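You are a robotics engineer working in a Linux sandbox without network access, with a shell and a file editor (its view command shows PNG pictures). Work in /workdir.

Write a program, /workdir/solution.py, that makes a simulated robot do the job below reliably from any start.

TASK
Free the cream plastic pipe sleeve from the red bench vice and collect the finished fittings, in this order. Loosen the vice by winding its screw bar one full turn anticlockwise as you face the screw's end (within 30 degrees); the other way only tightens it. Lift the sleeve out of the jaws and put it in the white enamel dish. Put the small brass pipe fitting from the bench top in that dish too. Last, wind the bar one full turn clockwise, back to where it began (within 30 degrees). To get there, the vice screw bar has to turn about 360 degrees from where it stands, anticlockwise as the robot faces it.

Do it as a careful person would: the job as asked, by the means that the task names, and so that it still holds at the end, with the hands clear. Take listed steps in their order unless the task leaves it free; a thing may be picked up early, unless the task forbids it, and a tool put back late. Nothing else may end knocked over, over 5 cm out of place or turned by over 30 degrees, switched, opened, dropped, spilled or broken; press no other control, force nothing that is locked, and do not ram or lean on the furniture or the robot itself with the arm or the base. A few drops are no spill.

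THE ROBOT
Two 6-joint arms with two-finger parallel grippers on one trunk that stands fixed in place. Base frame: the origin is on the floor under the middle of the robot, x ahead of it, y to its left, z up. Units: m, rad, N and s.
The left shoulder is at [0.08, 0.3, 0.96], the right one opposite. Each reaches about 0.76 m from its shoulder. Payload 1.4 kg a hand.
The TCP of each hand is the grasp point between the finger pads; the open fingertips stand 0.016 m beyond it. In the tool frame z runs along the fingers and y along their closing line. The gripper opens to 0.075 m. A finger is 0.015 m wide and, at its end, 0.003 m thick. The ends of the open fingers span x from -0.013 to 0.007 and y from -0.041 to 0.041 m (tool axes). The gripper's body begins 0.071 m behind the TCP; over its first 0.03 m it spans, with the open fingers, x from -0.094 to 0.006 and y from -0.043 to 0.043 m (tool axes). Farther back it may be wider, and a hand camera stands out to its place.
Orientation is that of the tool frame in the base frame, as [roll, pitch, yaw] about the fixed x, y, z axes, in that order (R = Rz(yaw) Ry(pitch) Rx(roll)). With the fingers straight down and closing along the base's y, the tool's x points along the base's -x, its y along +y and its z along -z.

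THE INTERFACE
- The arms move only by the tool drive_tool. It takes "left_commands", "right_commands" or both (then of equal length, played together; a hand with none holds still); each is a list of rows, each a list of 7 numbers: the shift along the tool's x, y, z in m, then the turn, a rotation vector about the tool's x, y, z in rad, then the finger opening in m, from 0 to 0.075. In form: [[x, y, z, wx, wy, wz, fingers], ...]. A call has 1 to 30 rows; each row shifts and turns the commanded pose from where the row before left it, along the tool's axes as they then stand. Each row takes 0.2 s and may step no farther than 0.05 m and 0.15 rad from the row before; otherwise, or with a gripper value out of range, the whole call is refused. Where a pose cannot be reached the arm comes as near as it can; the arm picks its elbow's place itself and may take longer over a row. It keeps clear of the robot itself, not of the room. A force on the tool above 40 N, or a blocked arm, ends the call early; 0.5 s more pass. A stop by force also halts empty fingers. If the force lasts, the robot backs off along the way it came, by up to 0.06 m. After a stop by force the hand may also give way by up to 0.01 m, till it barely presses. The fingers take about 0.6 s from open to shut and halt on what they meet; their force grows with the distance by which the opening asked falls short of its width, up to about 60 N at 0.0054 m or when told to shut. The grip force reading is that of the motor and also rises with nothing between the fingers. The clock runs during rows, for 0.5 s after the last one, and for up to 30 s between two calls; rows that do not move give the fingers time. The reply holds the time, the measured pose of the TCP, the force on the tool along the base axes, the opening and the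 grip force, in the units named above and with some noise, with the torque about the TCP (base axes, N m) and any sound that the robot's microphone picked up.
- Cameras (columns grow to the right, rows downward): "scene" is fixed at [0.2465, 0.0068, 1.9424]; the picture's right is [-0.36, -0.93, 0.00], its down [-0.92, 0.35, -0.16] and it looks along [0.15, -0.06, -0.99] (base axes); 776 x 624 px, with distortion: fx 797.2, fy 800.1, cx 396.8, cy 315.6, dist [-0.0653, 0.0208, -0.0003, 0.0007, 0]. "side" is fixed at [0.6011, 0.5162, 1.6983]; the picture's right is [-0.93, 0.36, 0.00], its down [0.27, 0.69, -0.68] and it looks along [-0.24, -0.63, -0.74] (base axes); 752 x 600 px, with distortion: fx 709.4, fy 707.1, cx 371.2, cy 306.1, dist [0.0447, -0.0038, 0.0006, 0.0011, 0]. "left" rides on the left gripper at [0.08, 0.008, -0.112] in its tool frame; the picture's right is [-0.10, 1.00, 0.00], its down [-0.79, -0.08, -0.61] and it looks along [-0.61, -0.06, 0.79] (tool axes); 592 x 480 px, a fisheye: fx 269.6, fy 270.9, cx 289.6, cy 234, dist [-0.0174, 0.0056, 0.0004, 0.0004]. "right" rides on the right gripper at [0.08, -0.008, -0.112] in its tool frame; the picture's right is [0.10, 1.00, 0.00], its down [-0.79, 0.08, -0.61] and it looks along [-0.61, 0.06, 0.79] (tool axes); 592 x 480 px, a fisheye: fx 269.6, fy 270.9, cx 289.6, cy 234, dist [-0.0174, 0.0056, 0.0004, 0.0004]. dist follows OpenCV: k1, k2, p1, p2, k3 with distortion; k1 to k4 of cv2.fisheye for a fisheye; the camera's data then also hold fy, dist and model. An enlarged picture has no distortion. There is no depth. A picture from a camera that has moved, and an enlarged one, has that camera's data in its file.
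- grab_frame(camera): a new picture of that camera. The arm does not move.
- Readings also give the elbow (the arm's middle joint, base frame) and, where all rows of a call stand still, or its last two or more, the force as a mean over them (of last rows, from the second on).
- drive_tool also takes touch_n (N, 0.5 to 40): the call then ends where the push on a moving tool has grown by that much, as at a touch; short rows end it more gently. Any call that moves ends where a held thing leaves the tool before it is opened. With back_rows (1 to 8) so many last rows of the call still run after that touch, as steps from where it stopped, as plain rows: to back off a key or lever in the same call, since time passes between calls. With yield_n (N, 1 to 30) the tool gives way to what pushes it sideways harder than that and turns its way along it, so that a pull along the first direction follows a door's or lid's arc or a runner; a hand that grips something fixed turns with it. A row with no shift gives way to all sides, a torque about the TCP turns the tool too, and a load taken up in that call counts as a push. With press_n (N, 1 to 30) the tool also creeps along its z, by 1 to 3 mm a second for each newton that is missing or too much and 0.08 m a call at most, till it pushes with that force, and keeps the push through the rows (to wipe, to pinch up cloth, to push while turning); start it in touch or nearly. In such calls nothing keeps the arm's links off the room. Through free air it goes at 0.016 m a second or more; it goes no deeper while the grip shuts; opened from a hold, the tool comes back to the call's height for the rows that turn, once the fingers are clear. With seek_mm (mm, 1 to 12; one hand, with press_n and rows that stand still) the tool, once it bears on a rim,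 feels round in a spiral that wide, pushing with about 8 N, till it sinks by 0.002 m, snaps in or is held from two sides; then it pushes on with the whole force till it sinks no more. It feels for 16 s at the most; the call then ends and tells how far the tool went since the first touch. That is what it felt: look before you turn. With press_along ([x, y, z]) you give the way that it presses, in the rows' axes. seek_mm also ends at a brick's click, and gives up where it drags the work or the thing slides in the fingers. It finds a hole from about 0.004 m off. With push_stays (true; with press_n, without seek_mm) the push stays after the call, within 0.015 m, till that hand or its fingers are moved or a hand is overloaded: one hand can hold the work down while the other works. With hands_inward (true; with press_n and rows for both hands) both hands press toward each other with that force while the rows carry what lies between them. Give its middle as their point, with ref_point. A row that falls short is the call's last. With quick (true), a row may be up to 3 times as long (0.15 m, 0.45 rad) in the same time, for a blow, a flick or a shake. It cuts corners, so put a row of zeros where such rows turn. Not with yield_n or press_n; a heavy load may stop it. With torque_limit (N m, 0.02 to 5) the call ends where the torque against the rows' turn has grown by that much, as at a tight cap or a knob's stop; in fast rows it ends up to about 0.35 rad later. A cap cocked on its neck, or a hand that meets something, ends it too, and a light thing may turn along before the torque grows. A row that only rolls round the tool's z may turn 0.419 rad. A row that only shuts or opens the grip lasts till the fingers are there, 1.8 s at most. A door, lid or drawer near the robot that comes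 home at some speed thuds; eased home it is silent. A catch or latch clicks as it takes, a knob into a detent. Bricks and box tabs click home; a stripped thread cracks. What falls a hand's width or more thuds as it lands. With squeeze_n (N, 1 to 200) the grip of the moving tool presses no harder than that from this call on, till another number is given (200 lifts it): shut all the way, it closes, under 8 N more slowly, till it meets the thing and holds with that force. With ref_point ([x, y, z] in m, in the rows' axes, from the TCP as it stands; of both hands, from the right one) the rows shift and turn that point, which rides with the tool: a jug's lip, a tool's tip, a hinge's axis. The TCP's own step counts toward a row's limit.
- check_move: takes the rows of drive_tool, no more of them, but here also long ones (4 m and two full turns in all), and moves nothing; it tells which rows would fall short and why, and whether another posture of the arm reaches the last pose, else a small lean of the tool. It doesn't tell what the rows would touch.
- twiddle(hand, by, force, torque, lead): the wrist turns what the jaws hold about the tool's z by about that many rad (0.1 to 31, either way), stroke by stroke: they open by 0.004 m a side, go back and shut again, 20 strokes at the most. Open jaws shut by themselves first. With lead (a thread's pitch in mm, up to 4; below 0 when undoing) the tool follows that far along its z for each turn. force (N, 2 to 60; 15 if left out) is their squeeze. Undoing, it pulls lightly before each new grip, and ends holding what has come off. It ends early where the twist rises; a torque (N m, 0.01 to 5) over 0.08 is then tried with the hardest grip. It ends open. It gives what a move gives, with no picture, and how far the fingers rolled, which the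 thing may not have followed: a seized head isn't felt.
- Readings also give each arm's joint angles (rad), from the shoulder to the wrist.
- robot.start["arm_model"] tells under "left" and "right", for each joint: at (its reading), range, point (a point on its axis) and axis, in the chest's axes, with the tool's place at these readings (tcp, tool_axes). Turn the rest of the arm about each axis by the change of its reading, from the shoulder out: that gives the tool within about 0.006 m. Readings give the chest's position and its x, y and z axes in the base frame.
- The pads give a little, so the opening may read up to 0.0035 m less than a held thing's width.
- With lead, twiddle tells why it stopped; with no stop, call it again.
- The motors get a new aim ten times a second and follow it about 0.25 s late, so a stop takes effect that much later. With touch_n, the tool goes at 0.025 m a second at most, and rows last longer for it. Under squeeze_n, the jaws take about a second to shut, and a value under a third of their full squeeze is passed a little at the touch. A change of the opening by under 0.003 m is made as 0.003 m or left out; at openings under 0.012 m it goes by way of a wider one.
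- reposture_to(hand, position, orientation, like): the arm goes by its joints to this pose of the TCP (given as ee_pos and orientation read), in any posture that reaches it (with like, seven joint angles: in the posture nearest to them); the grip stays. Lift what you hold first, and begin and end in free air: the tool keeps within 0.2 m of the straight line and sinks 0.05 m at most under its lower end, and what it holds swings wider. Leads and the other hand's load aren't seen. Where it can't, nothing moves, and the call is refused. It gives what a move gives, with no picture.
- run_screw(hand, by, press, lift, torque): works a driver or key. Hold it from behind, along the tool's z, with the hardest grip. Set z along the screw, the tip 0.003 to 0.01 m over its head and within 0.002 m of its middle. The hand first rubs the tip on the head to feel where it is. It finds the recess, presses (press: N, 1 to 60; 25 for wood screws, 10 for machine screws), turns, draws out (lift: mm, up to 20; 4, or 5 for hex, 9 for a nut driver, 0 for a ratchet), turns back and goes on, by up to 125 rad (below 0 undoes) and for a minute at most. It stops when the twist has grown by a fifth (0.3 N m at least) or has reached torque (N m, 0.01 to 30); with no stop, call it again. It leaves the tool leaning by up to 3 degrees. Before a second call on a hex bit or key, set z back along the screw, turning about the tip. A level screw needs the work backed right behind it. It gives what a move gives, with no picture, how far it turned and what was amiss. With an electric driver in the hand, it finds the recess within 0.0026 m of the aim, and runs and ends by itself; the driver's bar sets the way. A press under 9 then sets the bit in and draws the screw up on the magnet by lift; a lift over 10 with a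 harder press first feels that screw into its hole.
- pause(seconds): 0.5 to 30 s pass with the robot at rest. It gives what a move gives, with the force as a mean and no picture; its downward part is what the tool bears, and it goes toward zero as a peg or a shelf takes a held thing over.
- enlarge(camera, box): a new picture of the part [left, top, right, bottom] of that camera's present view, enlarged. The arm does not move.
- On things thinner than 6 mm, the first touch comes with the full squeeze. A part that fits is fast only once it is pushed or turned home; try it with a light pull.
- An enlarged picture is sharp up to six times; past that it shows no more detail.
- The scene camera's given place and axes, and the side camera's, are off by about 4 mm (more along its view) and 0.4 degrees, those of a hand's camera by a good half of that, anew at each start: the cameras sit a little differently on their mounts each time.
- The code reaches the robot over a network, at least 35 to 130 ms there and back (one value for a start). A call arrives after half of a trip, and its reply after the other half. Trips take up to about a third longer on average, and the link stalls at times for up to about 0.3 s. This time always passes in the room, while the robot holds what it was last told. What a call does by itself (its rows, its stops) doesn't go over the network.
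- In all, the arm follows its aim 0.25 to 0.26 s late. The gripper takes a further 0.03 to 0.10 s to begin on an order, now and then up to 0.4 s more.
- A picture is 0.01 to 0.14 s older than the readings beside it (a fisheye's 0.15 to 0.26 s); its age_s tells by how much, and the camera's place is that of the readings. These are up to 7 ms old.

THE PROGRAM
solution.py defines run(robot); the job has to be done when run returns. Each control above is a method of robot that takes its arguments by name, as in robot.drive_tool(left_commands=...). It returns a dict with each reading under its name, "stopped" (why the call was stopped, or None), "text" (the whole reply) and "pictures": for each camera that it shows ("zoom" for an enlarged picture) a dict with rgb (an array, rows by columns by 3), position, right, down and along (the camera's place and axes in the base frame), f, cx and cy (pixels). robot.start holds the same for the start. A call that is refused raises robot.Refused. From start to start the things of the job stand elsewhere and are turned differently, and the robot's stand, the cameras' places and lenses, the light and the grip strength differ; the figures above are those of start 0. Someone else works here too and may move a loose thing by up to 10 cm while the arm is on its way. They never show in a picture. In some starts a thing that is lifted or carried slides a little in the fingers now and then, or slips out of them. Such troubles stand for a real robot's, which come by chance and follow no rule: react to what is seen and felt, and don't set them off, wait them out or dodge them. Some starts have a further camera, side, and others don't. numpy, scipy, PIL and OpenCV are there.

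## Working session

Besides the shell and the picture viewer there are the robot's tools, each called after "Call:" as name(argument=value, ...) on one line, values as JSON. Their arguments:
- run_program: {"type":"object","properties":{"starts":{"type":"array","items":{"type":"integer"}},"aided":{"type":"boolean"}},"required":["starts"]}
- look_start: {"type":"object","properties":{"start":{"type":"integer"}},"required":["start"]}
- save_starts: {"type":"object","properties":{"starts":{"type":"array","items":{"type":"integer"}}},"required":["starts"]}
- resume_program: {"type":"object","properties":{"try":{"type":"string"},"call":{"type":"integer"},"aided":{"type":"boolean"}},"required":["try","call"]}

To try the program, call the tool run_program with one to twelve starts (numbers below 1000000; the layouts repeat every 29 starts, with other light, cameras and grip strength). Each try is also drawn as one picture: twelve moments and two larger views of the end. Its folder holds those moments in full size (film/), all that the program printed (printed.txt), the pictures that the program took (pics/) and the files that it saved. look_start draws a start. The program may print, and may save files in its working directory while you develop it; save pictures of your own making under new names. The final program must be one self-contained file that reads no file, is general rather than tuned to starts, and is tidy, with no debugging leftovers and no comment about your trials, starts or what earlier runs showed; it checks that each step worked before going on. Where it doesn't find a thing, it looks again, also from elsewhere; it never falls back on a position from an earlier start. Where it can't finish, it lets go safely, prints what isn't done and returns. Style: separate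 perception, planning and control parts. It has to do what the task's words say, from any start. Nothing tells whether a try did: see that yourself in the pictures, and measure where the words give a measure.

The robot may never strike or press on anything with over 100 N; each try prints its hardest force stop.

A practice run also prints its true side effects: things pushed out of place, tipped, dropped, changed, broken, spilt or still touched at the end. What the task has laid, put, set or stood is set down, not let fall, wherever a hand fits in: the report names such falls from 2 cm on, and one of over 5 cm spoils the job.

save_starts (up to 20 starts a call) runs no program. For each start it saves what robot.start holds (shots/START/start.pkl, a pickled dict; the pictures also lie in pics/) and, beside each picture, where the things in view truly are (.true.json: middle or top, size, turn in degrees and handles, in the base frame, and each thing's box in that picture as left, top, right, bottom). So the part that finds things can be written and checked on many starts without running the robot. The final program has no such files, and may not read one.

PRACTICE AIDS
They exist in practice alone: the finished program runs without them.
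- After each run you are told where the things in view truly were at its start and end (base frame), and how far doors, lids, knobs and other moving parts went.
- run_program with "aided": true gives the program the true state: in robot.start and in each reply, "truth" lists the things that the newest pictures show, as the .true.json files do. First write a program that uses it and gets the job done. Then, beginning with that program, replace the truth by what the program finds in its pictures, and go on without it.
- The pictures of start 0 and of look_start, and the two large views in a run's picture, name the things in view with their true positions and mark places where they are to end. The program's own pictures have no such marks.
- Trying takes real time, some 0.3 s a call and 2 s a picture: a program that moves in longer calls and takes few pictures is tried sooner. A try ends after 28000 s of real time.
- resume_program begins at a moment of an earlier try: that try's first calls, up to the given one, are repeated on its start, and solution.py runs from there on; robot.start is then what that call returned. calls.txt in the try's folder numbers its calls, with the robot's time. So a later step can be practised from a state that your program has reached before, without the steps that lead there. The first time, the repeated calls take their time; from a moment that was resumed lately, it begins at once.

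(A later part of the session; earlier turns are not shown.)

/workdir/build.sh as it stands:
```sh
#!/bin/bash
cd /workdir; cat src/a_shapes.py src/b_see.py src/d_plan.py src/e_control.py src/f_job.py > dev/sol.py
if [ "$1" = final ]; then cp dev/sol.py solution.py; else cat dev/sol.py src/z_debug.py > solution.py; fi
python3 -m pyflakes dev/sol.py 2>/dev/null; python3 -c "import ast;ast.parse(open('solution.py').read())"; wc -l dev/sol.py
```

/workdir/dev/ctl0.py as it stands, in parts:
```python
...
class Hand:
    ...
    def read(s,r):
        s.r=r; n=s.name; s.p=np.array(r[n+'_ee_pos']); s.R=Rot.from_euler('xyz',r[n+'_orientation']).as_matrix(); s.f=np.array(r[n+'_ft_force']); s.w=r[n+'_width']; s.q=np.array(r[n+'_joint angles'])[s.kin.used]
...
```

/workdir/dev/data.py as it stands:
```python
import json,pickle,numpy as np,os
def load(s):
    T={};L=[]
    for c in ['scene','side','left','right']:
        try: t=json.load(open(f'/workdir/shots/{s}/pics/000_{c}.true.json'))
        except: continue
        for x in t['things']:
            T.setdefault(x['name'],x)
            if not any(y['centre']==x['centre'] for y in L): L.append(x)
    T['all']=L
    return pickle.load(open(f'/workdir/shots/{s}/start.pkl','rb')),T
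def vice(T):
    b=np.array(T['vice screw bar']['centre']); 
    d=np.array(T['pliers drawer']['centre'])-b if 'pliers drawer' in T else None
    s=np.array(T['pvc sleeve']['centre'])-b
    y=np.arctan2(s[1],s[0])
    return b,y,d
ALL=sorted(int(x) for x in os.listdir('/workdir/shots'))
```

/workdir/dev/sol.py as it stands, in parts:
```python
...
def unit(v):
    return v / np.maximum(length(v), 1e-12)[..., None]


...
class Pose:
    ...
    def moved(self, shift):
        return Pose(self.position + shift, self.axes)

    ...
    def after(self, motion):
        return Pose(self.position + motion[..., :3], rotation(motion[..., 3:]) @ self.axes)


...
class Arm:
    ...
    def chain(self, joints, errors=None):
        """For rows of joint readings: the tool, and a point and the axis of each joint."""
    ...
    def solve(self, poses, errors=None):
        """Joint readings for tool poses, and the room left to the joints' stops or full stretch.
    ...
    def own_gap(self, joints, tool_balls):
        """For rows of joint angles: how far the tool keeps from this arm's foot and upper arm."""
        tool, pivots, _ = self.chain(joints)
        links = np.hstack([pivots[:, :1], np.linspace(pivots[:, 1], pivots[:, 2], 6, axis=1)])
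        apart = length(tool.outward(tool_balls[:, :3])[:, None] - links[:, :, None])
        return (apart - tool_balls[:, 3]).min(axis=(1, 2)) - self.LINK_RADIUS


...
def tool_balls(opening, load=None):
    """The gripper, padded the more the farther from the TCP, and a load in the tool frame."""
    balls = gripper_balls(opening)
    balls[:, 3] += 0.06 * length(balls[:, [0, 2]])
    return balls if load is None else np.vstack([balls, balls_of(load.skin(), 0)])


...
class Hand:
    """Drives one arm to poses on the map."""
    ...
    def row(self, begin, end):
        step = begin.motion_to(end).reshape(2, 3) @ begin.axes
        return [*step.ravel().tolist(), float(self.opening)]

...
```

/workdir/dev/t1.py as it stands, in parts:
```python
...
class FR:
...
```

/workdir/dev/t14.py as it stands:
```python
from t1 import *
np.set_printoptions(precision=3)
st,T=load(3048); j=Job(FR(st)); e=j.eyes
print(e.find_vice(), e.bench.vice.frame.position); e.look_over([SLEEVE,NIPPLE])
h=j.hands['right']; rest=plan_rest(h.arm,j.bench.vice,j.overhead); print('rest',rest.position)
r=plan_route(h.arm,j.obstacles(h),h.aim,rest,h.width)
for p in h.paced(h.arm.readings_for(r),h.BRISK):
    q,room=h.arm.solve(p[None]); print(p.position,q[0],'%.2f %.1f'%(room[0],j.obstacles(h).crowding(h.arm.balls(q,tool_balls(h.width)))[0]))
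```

Call:
run_program(starts=[3077,3086,3059,3060,3061,3062,3063,3064,3065,3066])

```text
start 3077: the program ran to its end; ended at 266 s after 131 calls; force stops 0; side effects: none; picture: runs/052_start3077/film.png
truly, at the start (base frame, m): vice screw bar middle [0.375, -0.141, 0.947], turned to 2160.0 degrees (shut 0.0, open 200.0); pvc sleeve middle [0.467, -0.143, 1.037], turned -1.0 degrees; enamel dish middle [0.686, -0.08, 0.919], turned -55.0 degrees; brass nipple middle [0.507, 0.372, 0.915], turned 143.0 degrees; vice jaw middle [0.45, -0.143, 0.971], slid to 0.036 (shut 0.0, open 0.08); light bulb middle [0.625, 0.225, 0.954], turned -1.0 degrees; pipe coupling middle [0.574, 0.529, 0.919], turned -1.0 degrees; compressor switch middle [0.571, -0.469, 0.712], turned to -0.0 degrees (shut 0.0, open 44.0); water pump pliers middle [0.686, 0.403, 0.747], turned -1.0 degrees; blown light bulb middle [0.669, 0.134, 0.954], turned -1.0 degrees; light bulb middle [0.715, 0.223, 0.954], turned -1.0 degrees; compressor relief valve middle [0.57, -0.53, 0.704], slid to -0.0 (shut 0.0, open 0.003); pliers drawer middle [0.694, 0.403, 0.753], slid to 0.0 (shut 0.0, open 0.3); pipe coupling middle [0.579, 0.588, 0.919], turned -1.0 degrees; pipe coupling middle [0.585, 0.643, 0.919], turned -1.0 degrees; pipe welder switch middle [0.688, 0.634, 0.952], turned to -0.0 degrees (shut 0.0, open 44.0)
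truly, at the end (base frame, m): vice screw bar middle [0.375, -0.141, 0.947], turned to 2159.5 degrees (shut 0.0, open 200.0); pvc sleeve middle [0.711, -0.081, 0.925], turned -180.0 degrees; enamel dish middle [0.686, -0.08, 0.919], turned -55.0 degrees; brass nipple middle [0.664, -0.086, 0.918], turned 137.0 degrees; vice jaw middle [0.45, -0.143, 0.971], slid to 0.036 (shut 0.0, open 0.08); light bulb middle [0.625, 0.225, 0.954], turned -1.0 degrees; pipe coupling middle [0.574, 0.529, 0.919], turned -1.0 degrees
truly, parts that move: vice screw bar turns from 0 (shut) to 200 (open) degrees: 2160 at the start, 2159.5 to 2517.8 on the way, 2159.5 at the end; vice jaw slides from 0 (shut) to 80 (open) mm: 36 at the start, 36 to 42 on the way, 36 at the end; compressor switch turns from 0 (shut) to 44 (open) degrees: -0 at the start, -0 to -0 on the way, -0 at the end; compressor relief valve slides from 0 (shut) to 3 (open) mm: -0 at the start, -0 to -0 on the way, -0 at the end; pliers drawer slides from 0 (shut) to 300 (open) mm: 0 at the start, 0 to 0 on the way, 0 at the end; pipe welder switch turns from 0 (shut) to 44 (open) degrees: -0 at the start, -0 to -0 on the way, -0 at the end; bench grinder switch turns from -7 (shut) to 7 (open) degrees: -7 at the start, -7 to -7 on the way, -7 at the end; bench grinder wheels turns from 0 (shut) to 180 (open) degrees: 0 at the start, 0 to 0 on the way, 0 at the end

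start 3086: the program ran to its end; ended at 265 s after 129 calls; force stops 0; side effects: none; picture: runs/052_start3086/film.png
truly, at the start (base frame, m): vice screw bar middle [0.398, -0.175, 0.948], turned to 2160.0 degrees (shut 0.0, open 200.0); pvc sleeve middle [0.489, -0.181, 1.038], turned -4.0 degrees; enamel dish middle [0.605, 0.015, 0.92], turned 69.0 degrees; brass nipple middle [0.605, 0.196, 0.916], turned 50.0 degrees; vice jaw middle [0.472, -0.18, 0.972], slid to 0.036 (shut 0.0, open 0.08); pipe coupling middle [0.627, 0.486, 0.92], turned -4.0 degrees; compressor switch middle [0.579, -0.511, 0.713], turned to -0.0 degrees (shut 0.0, open 44.0); light bulb middle [0.723, 0.291, 0.955], turned -4.0 degrees; pipe coupling middle [0.634, 0.544, 0.92], turned -4.0 degrees; water pump pliers middle [0.733, 0.355, 0.748], turned -4.0 degrees; compressor relief valve middle [0.575, -0.572, 0.705], slid to -0.0 (shut 0.0, open 0.003); pliers drawer middle [0.741, 0.355, 0.754], slid to 0.0 (shut 0.0, open 0.3); pliers middle [0.739, 0.447, 0.748], turned -4.0 degrees; blown light bulb middle [0.762, 0.198, 0.955], turned -4.0 degrees; pipe coupling middle [0.642, 0.599, 0.92], turned -4.0 degrees; light bulb middle [0.813, 0.285, 0.955], turned -4.0 degrees
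truly, at the end (base frame, m): vice screw bar middle [0.398, -0.175, 0.948], turned to 2160.7 degrees (shut 0.0, open 200.0); pvc sleeve middle [0.594, 0.016, 0.929], turned -25.0 degrees; enamel dish middle [0.605, 0.015, 0.92], turned 69.0 degrees; brass nipple middle [0.625, 0.001, 0.92], turned 92.0 degrees; vice jaw middle [0.472, -0.18, 0.972], slid to 0.036 (shut 0.0, open 0.08)
truly, parts that move: vice screw bar turns from 0 (shut) to 200 (open) degrees: 2160 at the start, 2160 to 2515.5 on the way, 2160.7 at the end; vice jaw slides from 0 (shut) to 80 (open) mm: 36 at the start, 36 to 41.9 on the way, 36 at the end; compressor switch turns from 0 (shut) to 44 (open) degrees: -0 at the start, -0 to -0 on the way, -0 at the end; compressor relief valve slides from 0 (shut) to 3 (open) mm: -0 at the start, -0 to -0 on the way, -0 at the end; pliers drawer slides from 0 (shut) to 300 (open) mm: 0 at the start, 0 to 0 on the way, 0 at the end; bench grinder switch turns from -7 (shut) to 7 (open) degrees: -7 at the start, -7 to -7 on the way, -7 at the end; bench grinder wheels turns from 0 (shut) to 180 (open) degrees: 0 at the start, 0 to 0 on the way, 0 at the end; lamp tester button slides from 0 (shut) to 3 (open) mm: -0 at the start, -0 to -0 on the way, -0 at the end

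start 3059: the program ran to its end; ended at 238 s after 117 calls; force stops 0; side effects: none; picture: runs/052_start3059/film.png
truly, at the start (base frame, m): vice screw bar middle [0.352, -0.264, 0.951], turned to 2160.0 degrees (shut 0.0, open 200.0); pvc sleeve middle [0.444, -0.268, 1.041], turned -2.0 degrees; enamel dish middle [0.717, -0.273, 0.923], turned 126.0 degrees; brass nipple middle [0.636, -0.032, 0.919], turned -21.0 degrees; vice jaw middle [0.427, -0.267, 0.975], slid to 0.036 (shut 0.0, open 0.08); pipe coupling middle [0.566, 0.402, 0.923], turned -2.0 degrees; pipe coupling middle [0.572, 0.46, 0.923], turned -2.0 degrees; pipe coupling middle [0.579, 0.515, 0.923], turned -2.0 degrees; compressor switch middle [0.54, -0.596, 0.716], turned to -0.0 degrees (shut 0.0, open 44.0); water pump pliers middle [0.675, 0.273, 0.751], turned -2.0 degrees; pliers drawer middle [0.683, 0.273, 0.757], slid to 0.0 (shut 0.0, open 0.3); compressor relief valve middle [0.538, -0.657, 0.708], slid to -0.0 (shut 0.0, open 0.003); pipe welder switch middle [0.682, 0.503, 0.956], turned to -0.0 degrees (shut 0.0, open 44.0); cross screwdriver middle [0.55, 0.679, 0.921], turned 78.0 degrees; light bulb middle [0.753, 0.09, 0.958], turned -2.0 degrees
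truly, at the end (base frame, m): vice screw bar middle [0.352, -0.264, 0.951], turned to 2158.8 degrees (shut 0.0, open 200.0); pvc sleeve middle [0.738, -0.276, 0.927], turned -10.0 degrees; enamel dish middle [0.714, -0.273, 0.923], turned 122.0 degrees; brass nipple middle [0.703, -0.284, 0.922], turned -87.0 degrees; vice jaw middle [0.427, -0.267, 0.975], slid to 0.036 (shut 0.0, open 0.08); pipe coupling middle [0.566, 0.402, 0.923], turned -2.0 degrees; pipe coupling middle [0.572, 0.46, 0.923], turned -2.0 degrees; pipe coupling middle [0.579, 0.515, 0.923], turned -2.0 degrees
truly, parts that move: vice screw bar turns from 0 (shut) to 200 (open) degrees: 2160 at the start, 2158.8 to 2525.8 on the way, 2158.8 at the end; vice jaw slides from 0 (shut) to 80 (open) mm: 36 at the start, 36 to 42.1 on the way, 36 at the end; compressor switch turns from 0 (shut) to 44 (open) degrees: -0 at the start, -0 to -0 on the way, -0 at the end; pliers drawer slides from 0 (shut) to 300 (open) mm: 0 at the start, 0 to 0 on the way, 0 at the end; compressor relief valve slides from 0 (shut) to 3 (open) mm: -0 at the start, -0 to -0 on the way, -0 at the end; pipe welder switch turns from 0 (shut) to 44 (open) degrees: -0 at the start, -0 to -0 on the way, -0 at the end; bench grinder switch turns from -7 (shut) to 7 (open) degrees: -7 at the start, -7 to -7 on the way, -7 at the end; bench grinder wheels turns from 0 (shut) to 180 (open) degrees: 0 at the start, 0 to 0 on the way, 0 at the end

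start 3060: the program ran to its end; ended at 243 s after 121 calls; force stops 0; side effects: none; picture: runs/052_start3060/film.png
truly, at the start (base frame, m): vice screw bar middle [0.456, 0.086, 0.954], turned to 2160.0 degrees (shut 0.0, open 200.0); pvc sleeve middle [0.52, 0.152, 1.044], turned 46.0 degrees; enamel dish middle [0.712, 0.429, 0.926], turned 159.0 degrees; brass nipple middle [0.391, 0.54, 0.921], turned 123.0 degrees; vice jaw middle [0.508, 0.14, 0.978], slid to 0.036 (shut 0.0, open 0.08); light bulb middle [0.469, 0.632, 0.961], turned 46.0 degrees; water pump pliers middle [0.27, 0.685, 0.754], turned 46.0 degrees
truly, at the end (base frame, m): vice screw bar middle [0.456, 0.086, 0.954], turned to 2158.9 degrees (shut 0.0, open 200.0); pvc sleeve middle [0.735, 0.444, 0.929], turned 33.0 degrees; enamel dish middle [0.713, 0.43, 0.926], turned 159.0 degrees; brass nipple middle [0.703, 0.416, 0.925], turned -131.0 degrees; vice jaw middle [0.508, 0.14, 0.978], slid to 0.036 (shut 0.0, open 0.08)
truly, parts that move: vice screw bar turns from 0 (shut) to 200 (open) degrees: 2160 at the start, 2158.9 to 2519.7 on the way, 2158.9 at the end; vice jaw slides from 0 (shut) to 80 (open) mm: 36 at the start, 36 to 42 on the way, 36 at the end; compressor switch turns from 0 (shut) to 44 (open) degrees: -0 at the start, -0 to -0 on the way, -0 at the end; bench grinder switch turns from -7 (shut) to 7 (open) degrees: -7 at the start, -7 to -7 on the way, -7 at the end; bench grinder wheels turns from 0 (shut) to 180 (open) degrees: 0 at the start, 0 to 0 on the way, 0 at the end; third bottom right small parts cabinet drawer slides from 0 (shut) to 125 (open) mm: 0 at the start, 0 to 0 on the way, 0 at the end; lamp tester button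 slides from 0 (shut) to 3 (open) mm: -0 at the start, -0 to -0 on the way, -0 at the end; pliers drawer slides from 0 (shut) to 300 (open) mm: 0 at the start, 0 to 0 on the way, 0 at the end

start 3061: the program ran to its end; ended at 258 s after 128 calls; force stops 0; side effects: none; picture: runs/052_start3061/film.png
truly, at the start (base frame, m): vice screw bar middle [0.394, -0.167, 0.955], turned to 2160.0 degrees (shut 0.0, open 200.0); pvc sleeve middle [0.485, -0.159, 1.045], turned 4.0 degrees; enamel dish middle [0.544, -0.016, 0.927], turned -1.0 degrees; brass nipple middle [0.522, 0.293, 0.922], turned -11.0 degrees; vice jaw middle [0.468, -0.161, 0.979], slid to 0.036 (shut 0.0, open 0.08); pipe coupling middle [0.529, 0.52, 0.927], turned 5.0 degrees; water pump pliers middle [0.652, 0.405, 0.755], turned 5.0 degrees; pliers drawer middle [0.659, 0.406, 0.761], slid to 0.0 (shut 0.0, open 0.3); pipe coupling middle [0.527, 0.578, 0.927], turned 5.0 degrees; light bulb middle [0.691, 0.228, 0.962], turned 5.0 degrees; pliers middle [0.644, 0.498, 0.755], turned 5.0 degrees; pipe coupling middle [0.528, 0.634, 0.927], turned 5.0 degrees; compressor relief valve middle [0.625, -0.535, 0.711], slid to -0.0 (shut 0.0, open 0.003); blown light bulb middle [0.743, 0.142, 0.962], turned 5.0 degrees; light bulb middle [0.781, 0.235, 0.962], turned 5.0 degrees; pipe welder switch middle [0.632, 0.635, 0.96], turned to -0.0 degrees (shut 0.0, open 44.0)
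truly, at the end (base frame, m): vice screw bar middle [0.394, -0.167, 0.955], turned to 2161.7 degrees (shut 0.0, open 200.0); pvc sleeve middle [0.529, -0.014, 0.935], turned -6.0 degrees; enamel dish middle [0.544, -0.017, 0.927], turned -1.0 degrees; brass nipple middle [0.558, -0.028, 0.926], turned 41.0 degrees; vice jaw middle [0.468, -0.161, 0.979], slid to 0.036 (shut 0.0, open 0.08); pipe coupling middle [0.529, 0.52, 0.927], turned 5.0 degrees; pipe coupling middle [0.527, 0.578, 0.927], turned 5.0 degrees; light bulb middle [0.691, 0.228, 0.962], turned 5.0 degrees
truly, parts that move: vice screw bar turns from 0 (shut) to 200 (open) degrees: 2160 at the start, 2160 to 2514.6 on the way, 2161.7 at the end; vice jaw slides from 0 (shut) to 80 (open) mm: 36 at the start, 36 to 41.9 on the way, 36 at the end; pliers drawer slides from 0 (shut) to 300 (open) mm: 0 at the start, 0 to 0 on the way, 0 at the end; compressor relief valve slides from 0 (shut) to 3 (open) mm: -0 at the start, -0 to -0 on the way, -0 at the end; pipe welder switch turns from 0 (shut) to 44 (open) degrees: -0 at the start, -0 to -0 on the way, -0 at the end; compressor switch turns from 0 (shut) to 44 (open) degrees: -0 at the start, -0 to -0 on the way, -0 at the end; bench grinder switch turns from -7 (shut) to 7 (open) degrees: -7 at the start, -7 to -7 on the way, -7 at the end; bench grinder wheels turns from 0 (shut) to 180 (open) degrees: 0 at the start, 0 to 0 on the way, 0 at the end

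start 3062: the program ran to its end; ended at 259 s after 129 calls; force stops 0; side effects: none; picture: runs/052_start3062/film.png
truly, at the start (base frame, m): vice screw bar middle [0.372, -0.123, 0.945], turned to 2160.0 degrees (shut 0.0, open 200.0); pvc sleeve middle [0.464, -0.117, 1.035], turned 3.0 degrees; enamel dish middle [0.587, 0.041, 0.917], turned -128.0 degrees; brass nipple middle [0.559, 0.406, 0.913], turned -137.0 degrees; vice jaw middle [0.447, -0.118, 0.969], slid to 0.036 (shut 0.0, open 0.08); pipe coupling middle [0.519, 0.561, 0.917], turned 3.0 degrees; compressor switch middle [0.593, -0.434, 0.71], turned to -0.0 degrees (shut 0.0, open 44.0); pliers drawer middle [0.648, 0.445, 0.751], slid to 0.0 (shut 0.0, open 0.3); pipe coupling middle [0.519, 0.62, 0.917], turned 3.0 degrees; light bulb middle [0.741, 0.27, 0.952], turned 3.0 degrees; pipe coupling middle [0.521, 0.676, 0.917], turned 3.0 degrees; blown light bulb middle [0.792, 0.183, 0.952], turned 3.0 degrees; pipe welder switch middle [0.624, 0.674, 0.95], turned to -0.0 degrees (shut 0.0, open 44.0); light bulb middle [0.831, 0.276, 0.952], turned 3.0 degrees
truly, at the end (base frame, m): vice screw bar middle [0.372, -0.123, 0.945], turned to 2162.1 degrees (shut 0.0, open 200.0); pvc sleeve middle [0.604, 0.033, 0.921], turned -3.0 degrees; enamel dish middle [0.586, 0.04, 0.917], turned -127.0 degrees; brass nipple middle [0.569, 0.043, 0.916], turned -110.0 degrees; vice jaw middle [0.447, -0.118, 0.969], slid to 0.036 (shut 0.0, open 0.08); pipe coupling middle [0.519, 0.561, 0.917], turned 3.0 degrees
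truly, parts that move: vice screw bar turns from 0 (shut) to 200 (open) degrees: 2160 at the start, 2160 to 2518.8 on the way, 2162.1 at the end; vice jaw slides from 0 (shut) to 80 (open) mm: 36 at the start, 36 to 42 on the way, 36 at the end; compressor switch turns from 0 (shut) to 44 (open) degrees: -0 at the start, -0 to -0 on the way, -0 at the end; pliers drawer slides from 0 (shut) to 300 (open) mm: 0 at the start, 0 to 0 on the way, 0 at the end; pipe welder switch turns from 0 (shut) to 44 (open) degrees: -0 at the start, -0 to -0 on the way, -0 at the end; bench grinder switch turns from -7 (shut) to 7 (open) degrees: -7 at the start, -7 to -7 on the way, -7 at the end; bench grinder wheels turns from 0 (shut) to 180 (open) degrees: 0 at the start, 0 to 0 on the way, 0 at the end; lamp tester button slides from 0 (shut) to 3 (open) mm: -0 at the start, -0 to -0 on the way, -0 at the end

start 3063: the program ran to its end; ended at 22 s after 18 calls; force stops 0; side effects: none; picture: runs/052_start3063/film.png
truly, at the start (base frame, m): vice screw bar middle [0.392, -0.183, 0.95], turned to 2152.5 degrees (shut 0.0, open 200.0); pvc sleeve middle [0.484, -0.18, 1.04], turned 2.0 degrees; enamel dish middle [0.548, 0.018, 0.922], turned -4.0 degrees; brass nipple middle [0.533, 0.344, 0.917], turned 98.0 degrees; vice jaw middle [0.467, -0.181, 0.974], slid to 0.0359 (shut 0.0, open 0.08); compressor switch middle [0.605, -0.5, 0.715], turned to -0.0 degrees (shut 0.0, open 44.0); compressor relief valve middle [0.608, -0.561, 0.706], slid to -0.0 (shut 0.0, open 0.003); pipe coupling middle [0.556, 0.497, 0.922], turned 2.0 degrees; pipe coupling middle [0.557, 0.555, 0.922], turned 2.0 degrees; light bulb middle [0.628, 0.195, 0.957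], turned 2.0 degrees; pipe coupling middle [0.56, 0.611, 0.922], turned 2.0 degrees; tape measure middle [0.677, 0.257, 0.775], turned 2.0 degrees
truly, at the end (base frame, m): vice screw bar middle [0.392, -0.183, 0.95], turned to 2152.5 degrees (shut 0.0, open 200.0); pvc sleeve middle [0.484, -0.18, 1.04], turned 2.0 degrees; enamel dish middle [0.548, 0.018, 0.922], turned -4.0 degrees; brass nipple middle [0.533, 0.344, 0.917], turned 98.0 degrees; vice jaw middle [0.467, -0.181, 0.974], slid to 0.0359 (shut 0.0, open 0.08); pipe coupling middle [0.556, 0.497, 0.922], turned 2.0 degrees; pipe coupling middle [0.557, 0.555, 0.922], turned 2.0 degrees; light bulb middle [0.628, 0.195, 0.957], turned 2.0 degrees; pipe coupling middle [0.56, 0.611, 0.922], turned 2.0 degrees; water pump pliers middle [0.674, 0.377, 0.75], turned 2.0 degrees; tape measure middle [0.677, 0.257, 0.775], turned 2.0 degrees
truly, parts that move: vice screw bar turns from 0 (shut) to 200 (open) degrees: 2152.5 at the start, 2152.5 to 2152.5 on the way, 2152.5 at the end; vice jaw slides from 0 (shut) to 80 (open) mm: 35.9 at the start, 35.9 to 35.9 on the way, 35.9 at the end; compressor switch turns from 0 (shut) to 44 (open) degrees: -0 at the start, -0 to -0 on the way, -0 at the end; compressor relief valve slides from 0 (shut) to 3 (open) mm: -0 at the start, -0 to -0 on the way, -0 at the end
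Not done: find the vice, loosen the vice, put the sleeve in the dish, put the brass fitting in the dish, wind the bar back (the left arm finds no way).
Not done: take the hands clear (the left arm finds no way).

start 3064: the program ran to its end; ended at 258 s after 126 calls; force stops 0; side effects: none; picture: runs/052_start3064/film.png
truly, at the start (base frame, m): vice screw bar middle [0.435, -0.179, 0.949], turned to 2160.0 degrees (shut 0.0, open 200.0); pvc sleeve middle [0.527, -0.171, 1.039], turned 5.0 degrees; enamel dish middle [0.597, -0.028, 0.921], turned 96.0 degrees; brass nipple middle [0.701, 0.264, 0.916], turned -165.0 degrees; vice jaw middle [0.51, -0.173, 0.973], slid to 0.036 (shut 0.0, open 0.08); pipe coupling middle [0.569, 0.508, 0.921], turned 5.0 degrees; pipe coupling middle [0.567, 0.567, 0.921], turned 5.0 degrees; water pump pliers middle [0.692, 0.393, 0.749], turned 5.0 degrees; pliers drawer middle [0.7, 0.394, 0.755], slid to 0.0 (shut 0.0, open 0.3); pliers middle [0.685, 0.486, 0.749], turned 5.0 degrees; pipe coupling middle [0.568, 0.622, 0.921], turned 5.0 degrees; light bulb middle [0.777, 0.22, 0.956], turned 5.0 degrees; pipe welder switch middle [0.672, 0.623, 0.953], turned to -0.0 degrees (shut 0.0, open 44.0); compressor switch middle [0.662, -0.486, 0.714], turned to -0.0 degrees (shut 0.0, open 44.0)
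truly, at the end (base frame, m): vice screw bar middle [0.435, -0.179, 0.949], turned to 2160.1 degrees (shut 0.0, open 200.0); pvc sleeve middle [0.578, -0.036, 0.929], turned 3.0 degrees; enamel dish middle [0.597, -0.028, 0.921], turned 96.0 degrees; brass nipple middle [0.597, 0.0, 0.921], turned 144.0 degrees; vice jaw middle [0.51, -0.173, 0.973], slid to 0.036 (shut 0.0, open 0.08); pipe coupling middle [0.569, 0.508, 0.921], turned 5.0 degrees; pipe coupling middle [0.567, 0.567, 0.921], turned 5.0 degrees
truly, parts that move: vice screw bar turns from 0 (shut) to 200 (open) degrees: 2160 at the start, 2160 to 2518.5 on the way, 2160.1 at the end; vice jaw slides from 0 (shut) to 80 (open) mm: 36 at the start, 36 to 42 on the way, 36 at the end; pliers drawer slides from 0 (shut) to 300 (open) mm: 0 at the start, 0 to 0 on the way, 0 at the end; pipe welder switch turns from 0 (shut) to 44 (open) degrees: -0 at the start, -0 to -0 on the way, -0 at the end; compressor switch turns from 0 (shut) to 44 (open) degrees: -0 at the start, -0 to -0 on the way, -0 at the end; bench grinder switch turns from -7 (shut) to 7 (open) degrees: -7 at the start, -7 to -7 on the way, -7 at the end; bench grinder wheels turns from 0 (shut) to 180 (open) degrees: 0 at the start, 0 to 0 on the way, 0 at the end; lamp tester button slides from 0 (shut) to 3 (open) mm: -0 at the start, -0 to -0 on the way, -0 at the end

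start 3065: the program ran to its end; ended at 280 s after 142 calls; force stops 0; side effects: none; picture: runs/052_start3065/film.png
truly, at the start (base frame, m): vice screw bar middle [0.402, -0.163, 0.952], turned to 2160.0 degrees (shut 0.0, open 200.0); pvc sleeve middle [0.494, -0.167, 1.042], turned -3.0 degrees; enamel dish middle [0.656, 0.029, 0.924], turned 34.0 degrees; brass nipple middle [0.697, 0.376, 0.919], turned 133.0 degrees; vice jaw middle [0.477, -0.167, 0.976], slid to 0.036 (shut 0.0, open 0.08); pipe coupling middle [0.62, 0.501, 0.924], turned -3.0 degrees; compressor switch middle [0.588, -0.497, 0.717], turned to -0.0 degrees (shut 0.0, open 44.0); light bulb middle [0.719, 0.306, 0.959], turned -3.0 degrees; pipe coupling middle [0.626, 0.56, 0.924], turned -3.0 degrees; water pump pliers middle [0.728, 0.372, 0.752], turned -3.0 degrees; compressor relief valve middle [0.586, -0.557, 0.708], slid to -0.0 (shut 0.0, open 0.003); pliers drawer middle [0.736, 0.372, 0.758], slid to 0.0 (shut 0.0, open 0.3); blown light bulb middle [0.76, 0.214, 0.959], turned -3.0 degrees; pliers middle [0.733, 0.465, 0.752], turned -3.0 degrees; pipe coupling middle [0.634, 0.615, 0.924], turned -3.0 degrees; light bulb middle [0.809, 0.302, 0.959], turned -3.0 degrees
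truly, at the end (base frame, m): vice screw bar middle [0.402, -0.163, 0.952], turned to 2159.5 degrees (shut 0.0, open 200.0); pvc sleeve middle [0.673, 0.024, 0.927], turned 28.0 degrees; enamel dish middle [0.656, 0.03, 0.924], turned 33.0 degrees; brass nipple middle [0.629, 0.031, 0.923], turned 117.0 degrees; vice jaw middle [0.477, -0.167, 0.976], slid to 0.036 (shut 0.0, open 0.08); pipe coupling middle [0.62, 0.501, 0.924], turned -3.0 degrees
truly, parts that move: vice screw bar turns from 0 (shut) to 200 (open) degrees: 2160 at the start, 2159.5 to 2524.7 on the way, 2159.5 at the end; vice jaw slides from 0 (shut) to 80 (open) mm: 36 at the start, 36 to 42.1 on the way, 36 at the end; compressor switch turns from 0 (shut) to 44 (open) degrees: -0 at the start, -0 to -0 on the way, -0 at the end; compressor relief valve slides from 0 (shut) to 3 (open) mm: -0 at the start, -0 to -0 on the way, -0 at the end; pliers drawer slides from 0 (shut) to 300 (open) mm: 0 at the start, 0 to 0 on the way, 0 at the end; bench grinder switch turns from -7 (shut) to 7 (open) degrees: -7 at the start, -7 to -7 on the way, -7 at the end; bench grinder wheels turns from 0 (shut) to 180 (open) degrees: 0 at the start, 0 to 0 on the way, 0 at the end; lamp tester button slides from 0 (shut) to 3 (open) mm: -0 at the start, -0 to -0 on the way, -0 at the end

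start 3066: the program ran to its end; ended at 333 s after 165 calls; force stops 0; side effects: none; picture: runs/052_start3066/film.png
truly, at the start (base frame, m): vice screw bar middle [0.384, -0.162, 0.939], turned to 2160.0 degrees (shut 0.0, open 200.0); pvc sleeve middle [0.475, -0.153, 1.029], turned 5.0 degrees; enamel dish middle [0.566, 0.038, 0.911], turned 108.0 degrees; brass nipple middle [0.468, 0.297, 0.906], turned 46.0 degrees; vice jaw middle [0.458, -0.155, 0.963], slid to 0.036 (shut 0.0, open 0.08); pipe coupling middle [0.506, 0.527, 0.911], turned 6.0 degrees; compressor switch middle [0.615, -0.466, 0.704], turned to -0.0 degrees (shut 0.0, open 44.0); compressor relief valve middle [0.621, -0.526, 0.695], slid to -0.0 (shut 0.0, open 0.003); pipe coupling middle [0.504, 0.585, 0.911], turned 6.0 degrees; water pump pliers middle [0.632, 0.414, 0.739], turned 6.0 degrees; pliers drawer middle [0.639, 0.415, 0.745], slid to 0.0 (shut 0.0, open 0.3); pliers middle [0.623, 0.506, 0.738], turned 6.0 degrees; pipe coupling middle [0.504, 0.641, 0.911], turned 6.0 degrees; light bulb middle [0.697, 0.24, 0.946], turned 6.0 degrees
truly, at the end (base frame, m): vice screw bar middle [0.384, -0.162, 0.939], turned to 2158.5 degrees (shut 0.0, open 200.0); pvc sleeve middle [0.55, 0.03, 0.914], turned -64.0 degrees; enamel dish middle [0.566, 0.038, 0.911], turned 108.0 degrees; brass nipple middle [0.581, 0.045, 0.91], turned 20.0 degrees; vice jaw middle [0.458, -0.155, 0.963], slid to 0.036 (shut 0.0, open 0.08); pipe coupling middle [0.506, 0.527, 0.911], turned 6.0 degrees; pipe coupling middle [0.504, 0.585, 0.911], turned 6.0 degrees
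truly, parts that move: vice screw bar turns from 0 (shut) to 200 (open) degrees: 2160 at the start, 2158.5 to 2523.4 on the way, 2158.5 at the end; vice jaw slides from 0 (shut) to 80 (open) mm: 36 at the start, 36 to 42.1 on the way, 36 at the end; compressor switch turns from 0 (shut) to 44 (open) degrees: -0 at the start, -0 to -0 on the way, -0 at the end; compressor relief valve slides from 0 (shut) to 3 (open) mm: -0 at the start, -0 to -0 on the way, -0 at the end; pliers drawer slides from 0 (shut) to 300 (open) mm: 0 at the start, 0 to 0 on the way, 0 at the end; bench grinder switch turns from -7 (shut) to 7 (open) degrees: -7 at the start, -7 to -7 on the way, -7 at the end; bench grinder wheels turns from 0 (shut) to 180 (open) degrees: 0 at the start, 0 to 0 on the way, 0 at the end; lamp tester button slides from 0 (shut) to 3 (open) mm: -0 at the start, -0 to -0 on the way, -0 at the end
Collecting the brass fitting: the left hand is held up.
```

View /workdir/runs/052_start3063/film.png

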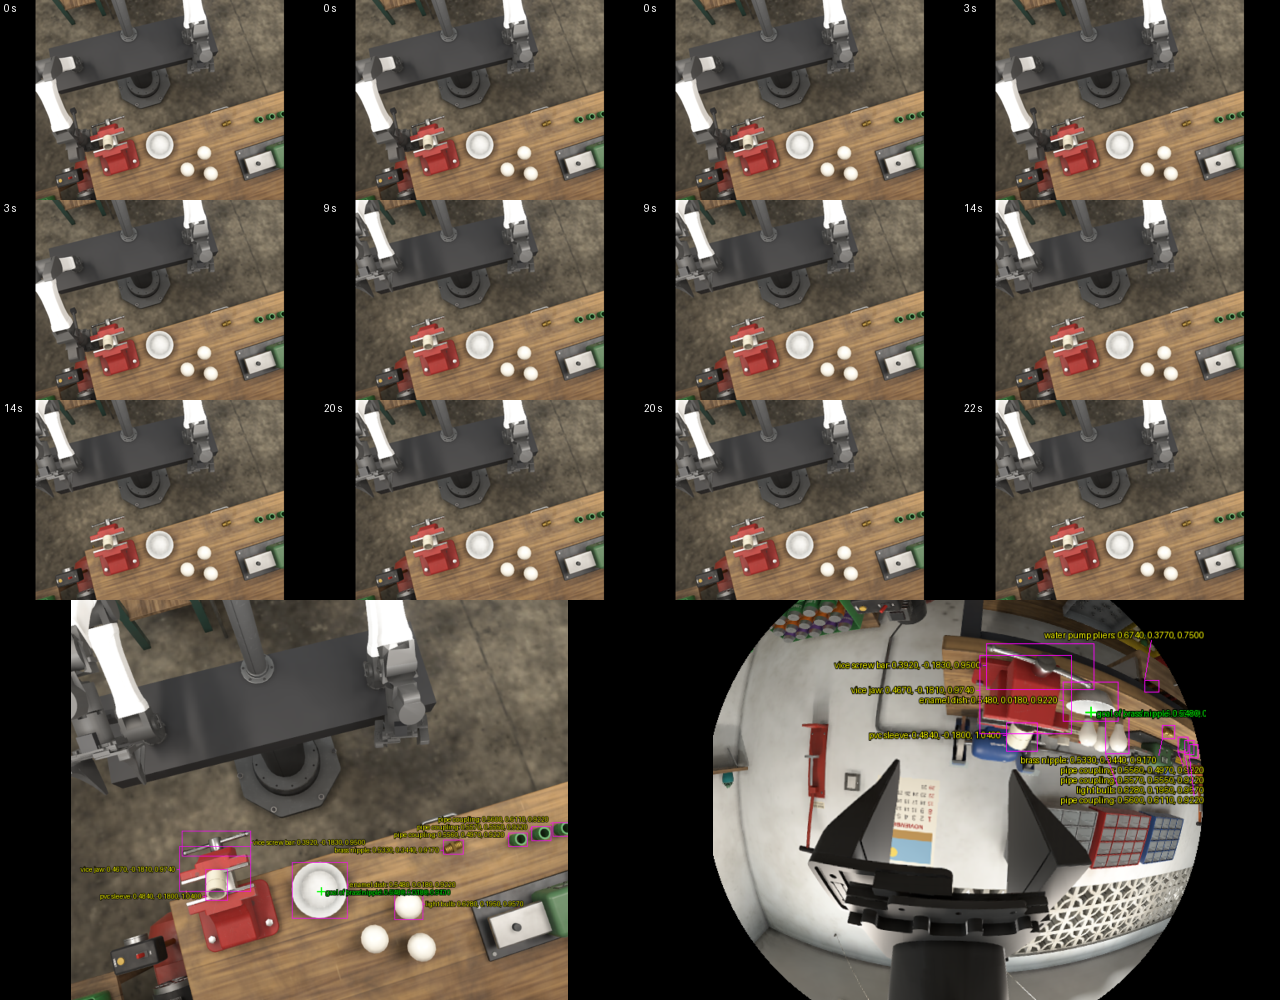

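Call:
save_starts(starts=[3063])

```text
shots/3063: start.pkl, pics/000_scene.true.json, pics/000_right.true.json, pics/000_left.true.json, pics/000_side.true.json
```

```bash
cd /workdir && cat runs/052_start3063/calls.txt | tr '\n' ';'; cd dev; sed -e 's/load(3048)/load(3063)/' -e "s/hands\['right'\]/hands['left']/" t14.py > t17.py; echo "print({k:v for k,v in st.items() if k.startswith('left')})" >> t17.py; python3 t17.py
```

```text
1 0.1 s grab_frame;2 3.0 s enlarge;3 3.1 s grab_frame;4 3.3 s enlarge;5 3.5 s enlarge;6 8.7 s drive_tool;7 10.0 s drive_tool;8 10.8 s drive_tool;9 12.2 s drive_tool;10 13.0 s drive_tool;11 14.4 s drive_tool;12 15.2 s drive_tool;13 16.6 s drive_tool;14 17.4 s drive_tool;15 18.7 s drive_tool;16 19.5 s drive_tool;17 20.9 s drive_tool;18 21.7 s drive_tool;True [ 0.388 -0.185  0.949]
rest [0.26  0.3   1.099]
[0.247 0.312 0.881] [-0.009 -0.899  2.842  0.492  1.565 -0.263] 0.21 0.7
[0.259 0.313 0.894] [-0.013 -0.885  2.809  0.468  1.565 -0.261] 0.25 0.0
[0.278 0.315 0.917] [-0.021 -0.862  2.753  0.429  1.565 -0.257] 0.30 0.0
[0.296 0.317 0.941] [-0.028 -0.84   2.696  0.39   1.565 -0.253] 0.36 0.0
[0.312 0.319 0.965] [-0.035 -0.817  2.641  0.354  1.565 -0.249] 0.41 0.0
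[0.328 0.321 0.991] [-0.043 -0.795  2.584  0.318  1.565 -0.245] 0.47 0.0
[0.342 0.324 1.017] [-0.05  -0.772  2.526  0.284  1.565 -0.24 ] 0.53 0.0
[0.355 0.326 1.044] [-0.057 -0.75   2.467  0.251  1.565 -0.235] 0.59 0.0
[0.367 0.329 1.071] [-0.063 -0.727  2.408  0.221  1.565 -0.229] 0.65 0.0
[0.377 0.331 1.1  ] [-0.07  -0.705  2.346  0.194  1.566 -0.223] 0.71 0.0
[0.386 0.333 1.128] [-0.076 -0.682  2.282  0.171  1.566 -0.215] 0.77 0.0
[0.392 0.335 1.157] [-0.082 -0.66   2.213  0.156  1.566 -0.205] 0.84 0.0
[0.397 0.337 1.187] [-0.086 -0.638  2.135  0.158  1.566 -0.191] 0.90 0.0
[0.388 0.332 1.204] [-0.078 -0.633  2.037  0.274  1.567 -0.155] 0.90 0.0
[0.371 0.325 1.182] [-0.063 -0.662  2.035  0.409  1.567 -0.13 ] 0.87 0.0
[0.354 0.319 1.159] [-0.05  -0.693  2.053  0.518  1.567 -0.113] 0.84 0.0
[0.335 0.314 1.136] [-0.038 -0.725  2.077  0.617  1.567 -0.098] 0.81 0.0
[0.315 0.31  1.114] [-0.026 -0.759  2.103  0.713  1.567 -0.082] 0.78 0.0
[0.293 0.306 1.094] [-0.014 -0.798  2.131  0.808  1.568 -0.065] 0.73 0.0
[0.269 0.302 1.077] [-0.002 -0.848  2.154  0.908  1.568 -0.042] 0.63 0.0
[0.258 0.3   1.085] [ 0.001 -0.89   2.139  0.946  1.568 -0.013] 0.59 0.0
[0.259 0.3   1.095] [-0.001 -0.898  2.121  0.935  1.568 -0.004] 0.60 0.0
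[0.26  0.3   1.099] [-0.003 -0.9    2.113  0.929  1.568 -0.001] 0.61 0.0
{'left_ee_pos': [0.2409, 0.3116, 0.8741], 'left_orientation': [2.937, 0.658, 2.812], 'left_ft_force': [-0.9, 0.3, 0.6], 'left_torque': [-0.02, 0.02, -0.01], 'left_width': 0.0751, 'left_finger_force': 0.0, 'left_joint angles': [-0.007, -0.906, 0.0, 2.861, 0.501, 1.566, -0.264], 'left_elbow': [-0.128, 0.2989, 1.1231]}
```

```bash
cd /workdir && cat > mkprobe.py <<'EOF'
import sys,os,json
sys.path.insert(0,'/workdir/dev')
from data import *
st,T=load(int(sys.argv[1]))
am=json.dumps(st['arm_model'],default=lambda a:a.tolist())
open('/workdir/solution.py','w').write(open('/workdir/dev/sol.py').read()+'''
def run(real):
    import pickle, json
    np.set_printoptions(precision=3,suppress=True,linewidth=200)
    class W:
        Refused=real.Refused
        start={**real.pause(seconds=0.5),'arm_model':json.loads(%r),'chest position':%r}
        def __getattr__(s,n): return getattr(real,n)
    robot=W()
'''%(am,[float(x) for x in st['chest position']])+''.join('    '+l for l in sys.stdin))
EOF
python3 mkprobe.py 3063 <<'EOF'
h=Hand(robot,'left'); q0=h.arm.solve(h.reading[None])[0][0]; print(q0,h.arm.own_gap(q0[None],tool_balls(.075)))
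def chk(P):
    P=[P[i] for i in range(len(P.position))]
    return robot.check_move(left_commands=list(map(h.row,[h.reading,*P],P)))['text'][20:230]
print('none',robot.check_move(left_commands=[[0,0,0,0,0,0,.075]])['text'])
for n,d in (('x',X),('z',Z),('-z',-Z),('x+z',unit(X+Z)),('x-z',unit(X-Z)),('y',Y)):
    print(n,chk(h.reading.after(np.outer([.005,.015,.04,.08],np.append(d,[0,0,0])))))
for j,s in ((1,1),(1,-1),(2,-1),(3,1),(3,-1)):
    Q=q0+s*np.outer([.02,.06,.15,.3],np.eye(6)[j]); print(j,s,h.arm.own_gap(Q,tool_balls(.075)),chk(h.arm.chain(Q)[0]))
r=robot.drive_tool(left_commands=[h.row(h.reading,h.reading.moved(0.01*X))]*3); print(r['left_ee_pos'],r['text'][-300:])
EOF
```

```text
(no output)
```

Call:
resume_program(try="052_start3063", call=6)

```text
start 3063: the program ran to its end; ended at 12 s after 14 calls; force stops 0; side effects: none; picture: runs/054_start3063/film.png
truly, at the start (base frame, m): vice screw bar middle [0.392, -0.183, 0.95], turned to 2152.5 degrees (shut 0.0, open 200.0); pvc sleeve middle [0.484, -0.18, 1.04], turned 2.0 degrees; enamel dish middle [0.548, 0.018, 0.922], turned -4.0 degrees; brass nipple middle [0.533, 0.344, 0.917], turned 98.0 degrees; vice jaw middle [0.467, -0.181, 0.974], slid to 0.0359 (shut 0.0, open 0.08); compressor switch middle [0.605, -0.5, 0.715], turned to -0.0 degrees (shut 0.0, open 44.0); compressor relief valve middle [0.608, -0.561, 0.706], slid to -0.0 (shut 0.0, open 0.003); pipe coupling middle [0.556, 0.497, 0.922], turned 2.0 degrees; pipe coupling middle [0.557, 0.555, 0.922], turned 2.0 degrees; light bulb middle [0.628, 0.195, 0.957], turned 2.0 degrees; pipe coupling middle [0.56, 0.611, 0.922], turned 2.0 degrees; tape measure middle [0.677, 0.257, 0.775], turned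 2.0 degrees
truly, at the end (base frame, m): vice screw bar middle [0.392, -0.183, 0.95], turned to 2152.5 degrees (shut 0.0, open 200.0); pvc sleeve middle [0.484, -0.18, 1.04], turned 2.0 degrees; enamel dish middle [0.548, 0.018, 0.922], turned -4.0 degrees; brass nipple middle [0.533, 0.344, 0.917], turned 98.0 degrees; vice jaw middle [0.467, -0.181, 0.974], slid to 0.0359 (shut 0.0, open 0.08); pipe coupling middle [0.556, 0.497, 0.922], turned 2.0 degrees; pipe coupling middle [0.557, 0.555, 0.922], turned 2.0 degrees; light bulb middle [0.628, 0.195, 0.957], turned 2.0 degrees; water pump pliers middle [0.674, 0.377, 0.75], turned 2.0 degrees; pipe coupling middle [0.56, 0.611, 0.922], turned 2.0 degrees; tape measure middle [0.677, 0.257, 0.775], turned 2.0 degrees; pliers drawer middle [0.682, 0.378, 0.756], slid to 0.0 (shut 0.0, open 0.3); pliers middle [0.67, 0.47, 0.75], turned 2.0 degrees
truly, parts that move: vice screw bar turns from 0 (shut) to 200 (open) degrees: 2152.5 at the start, 2152.5 to 2152.5 on the way, 2152.5 at the end; vice jaw slides from 0 (shut) to 80 (open) mm: 35.9 at the start, 35.9 to 35.9 on the way, 35.9 at the end; compressor switch turns from 0 (shut) to 44 (open) degrees: -0 at the start, -0 to -0 on the way, -0 at the end; compressor relief valve slides from 0 (shut) to 3 (open) mm: -0 at the start, -0 to -0 on the way, -0 at the end; pliers drawer slides from 0 (shut) to 300 (open) mm: 0 at the start, 0 to 0 on the way, 0 at the end
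[-0.007 -0.909  2.859  0.504  1.565 -0.264] [-0.016]
none every row is in reach
x h
z  short: row 1, 2, 3, 4 (row 1: the arm would meet the robot's body; short by 0.005 m and 0.0 rad; another posture of the arm reaches the last pose)
-z  short: row 1, 2, 3, 4 (row 1: the arm would meet the robot's body; short by 0.003 m and 0.0 rad; no clear posture reaches the last pose from here; it does with the tool turned by [-0.209, 0.454, -0.175] rad ab
x+z  short: row 1, 2, 3, 4 (row 1: the arm would meet the robot's body; short by 0.004 m and 0.0 rad; another posture of the arm reaches the last pose)
x-z  short: row 4 (row 4: the arm would meet the robot's body; short by 0.022 m and 0.0 rad; no clear posture reaches the last pose from here; it does with the tool turned by [-0.105, 0.227, -0.087] rad about the b
y h
1 1 [-0.017 -0.018 -0.022 -0.027]  short: row 3, 4 (row 3: the arm would meet the robot's body; short by 0.016 m and 0.087 rad; no clear posture reaches the last pose from here; it does with the tool turned by [-0.227, 0.07, -0.087] rad about t
1 -1 [-0.015 -0.014 -0.01  -0.007] h
2 -1 [-0.013 -0.011 -0.008  0.018]  short: row 1, 2, 3, 4 (row 1: the arm would meet the robot's body; short by 0.007 m and 0.017 rad; another posture of the arm reaches the last pose)
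3 1 [-0.019 -0.025 -0.035 -0.038]  short: row 2, 3, 4 (row 2: the arm would meet the robot's body; short by 0.01 m and 0.035 rad; no clear posture reaches the last pose from here)
3 -1 [-0.013 -0.007  0.008  0.026] h
[0.2671, 0.312, 0.8707] 1
right_finger_force: 0.2
right_joint angles: [-0.002, -0.899, 0.0, 2.119, 0.925, 1.569, 0.002]
right_elbow: [-0.126, -0.2999, 1.125]
left joints allow a turn about the tool's z of: [1.571, -2.094]
chest position: [-0.0, 0.0001, 0.9601]
chest axes: [[1.0, 0.0, 0.0], [0.0, 1.0, 0.0], [0.0, 0.0, 1.0]]
```

```bash
cd /workdir && ./build.sh final && cd dev && cat > t18.py <<'EOF'
from t1 import *
np.set_printoptions(precision=2)
n=0
for s in [x for x in ALL if x>=int(sys.argv[1])]:
    st,T=load(s); o=''; n+=1
    for side in ('left','right'):
        h=Hand(FR(st),side); q=np.delete(st[side+'_joint angles'],2); g=h.arm.own_gap(q[None],tool_balls(.075))[0]
        bad=np.abs(h.arm.solve(h.reading[None])[0][0]-q).max()
        if g<float(sys.argv[2]) or bad>.05 or st[side+'_width']<.07: o+=' %s %s q%s own %.0f ik %.2f w %.3f'%(side[0],h.reading.position,q,1e3*g,bad,st[side+'_width'])
    a=T['vice screw bar'].get('now') if 'vice screw bar' in T else None
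    if o or a is None or abs(a-2160)>1: print(s,a,o)
print(n)
EOF
python3 t18.py 0 0.05
```

```text
1872 dev/sol.py
2048 2158.6 
3063 2152.5  l [0.24 0.31 0.87] q[-0.01 -0.91  2.86  0.5   1.57 -0.26] own -16 ik 0.00 w 0.075
163
```

Call:
save_starts(starts=[500000,500001,500002,500003,500004,500005,500006,500007,500008,500009,500010,500011,500012,500013,500014,500015,500016,500017,500018,500019])

```text
shots/500000: start.pkl, pics/000_scene.true.json, pics/000_right.true.json, pics/000_left.true.json, pics/000_side.true.json
shots/500001: start.pkl, pics/000_scene.true.json, pics/000_right.true.json, pics/000_left.true.json, pics/000_side.true.json
shots/500002: start.pkl, pics/000_scene.true.json, pics/000_right.true.json, pics/000_left.true.json, pics/000_side.true.json
shots/500003: start.pkl, pics/000_scene.true.json, pics/000_right.true.json, pics/000_left.true.json, pics/000_side.true.json
shots/500004: start.pkl, pics/000_scene.true.json, pics/000_right.true.json, pics/000_left.true.json, pics/000_side.true.json
shots/500005: start.pkl, pics/000_scene.true.json, pics/000_right.true.json, pics/000_left.true.json, pics/000_side.true.json
shots/500006: start.pkl, pics/000_scene.true.json, pics/000_right.true.json, pics/000_left.true.json, pics/000_side.true.json
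shots/500007: start.pkl, pics/000_scene.true.json, pics/000_right.true.json, pics/000_left.true.json, pics/000_side.true.json
shots/500008: start.pkl, pics/000_scene.true.json, pics/000_right.true.json, pics/000_left.true.json, pics/000_side.true.json
shots/500009: start.pkl, pics/000_scene.true.json, pics/000_right.true.json, pics/000_left.true.json, pics/000_side.true.json
shots/500010: start.pkl, pics/000_scene.true.json, pics/000_right.true.json, pics/000_left.true.json, pics/000_side.true.json
shots/500011: start.pkl, pics/000_scene.true.json, pics/000_right.true.json, pics/000_left.true.json, pics/000_side.true.json
shots/500012: start.pkl, pics/000_scene.true.json, pics/000_right.true.json, pics/000_left.true.json, pics/000_side.true.json
shots/500013: start.pkl, pics/000_scene.true.json, pics/000_right.true.json, pics/000_left.true.json, pics/000_side.true.json
shots/500014: start.pkl, pics/000_scene.true.json, pics/000_right.true.json, pics/000_left.true.json, pics/000_side.true.json
shots/500015: start.pkl, pics/000_scene.true.json, pics/000_right.true.json, pics/000_left.true.json, pics/000_side.true.json
shots/500016: start.pkl, pics/000_scene.true.json, pics/000_right.true.json, pics/000_left.true.json, pics/000_side.true.json
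shots/500017: start.pkl, pics/000_scene.true.json, pics/000_right.true.json, pics/000_left.true.json, pics/000_side.true.json
shots/500018: start.pkl, pics/000_scene.true.json, pics/000_right.true.json, pics/000_left.true.json, pics/000_side.true.json
shots/500019: start.pkl, pics/000_scene.true.json, pics/000_right.true.json, pics/000_left.true.json, pics/000_side.true.json
```

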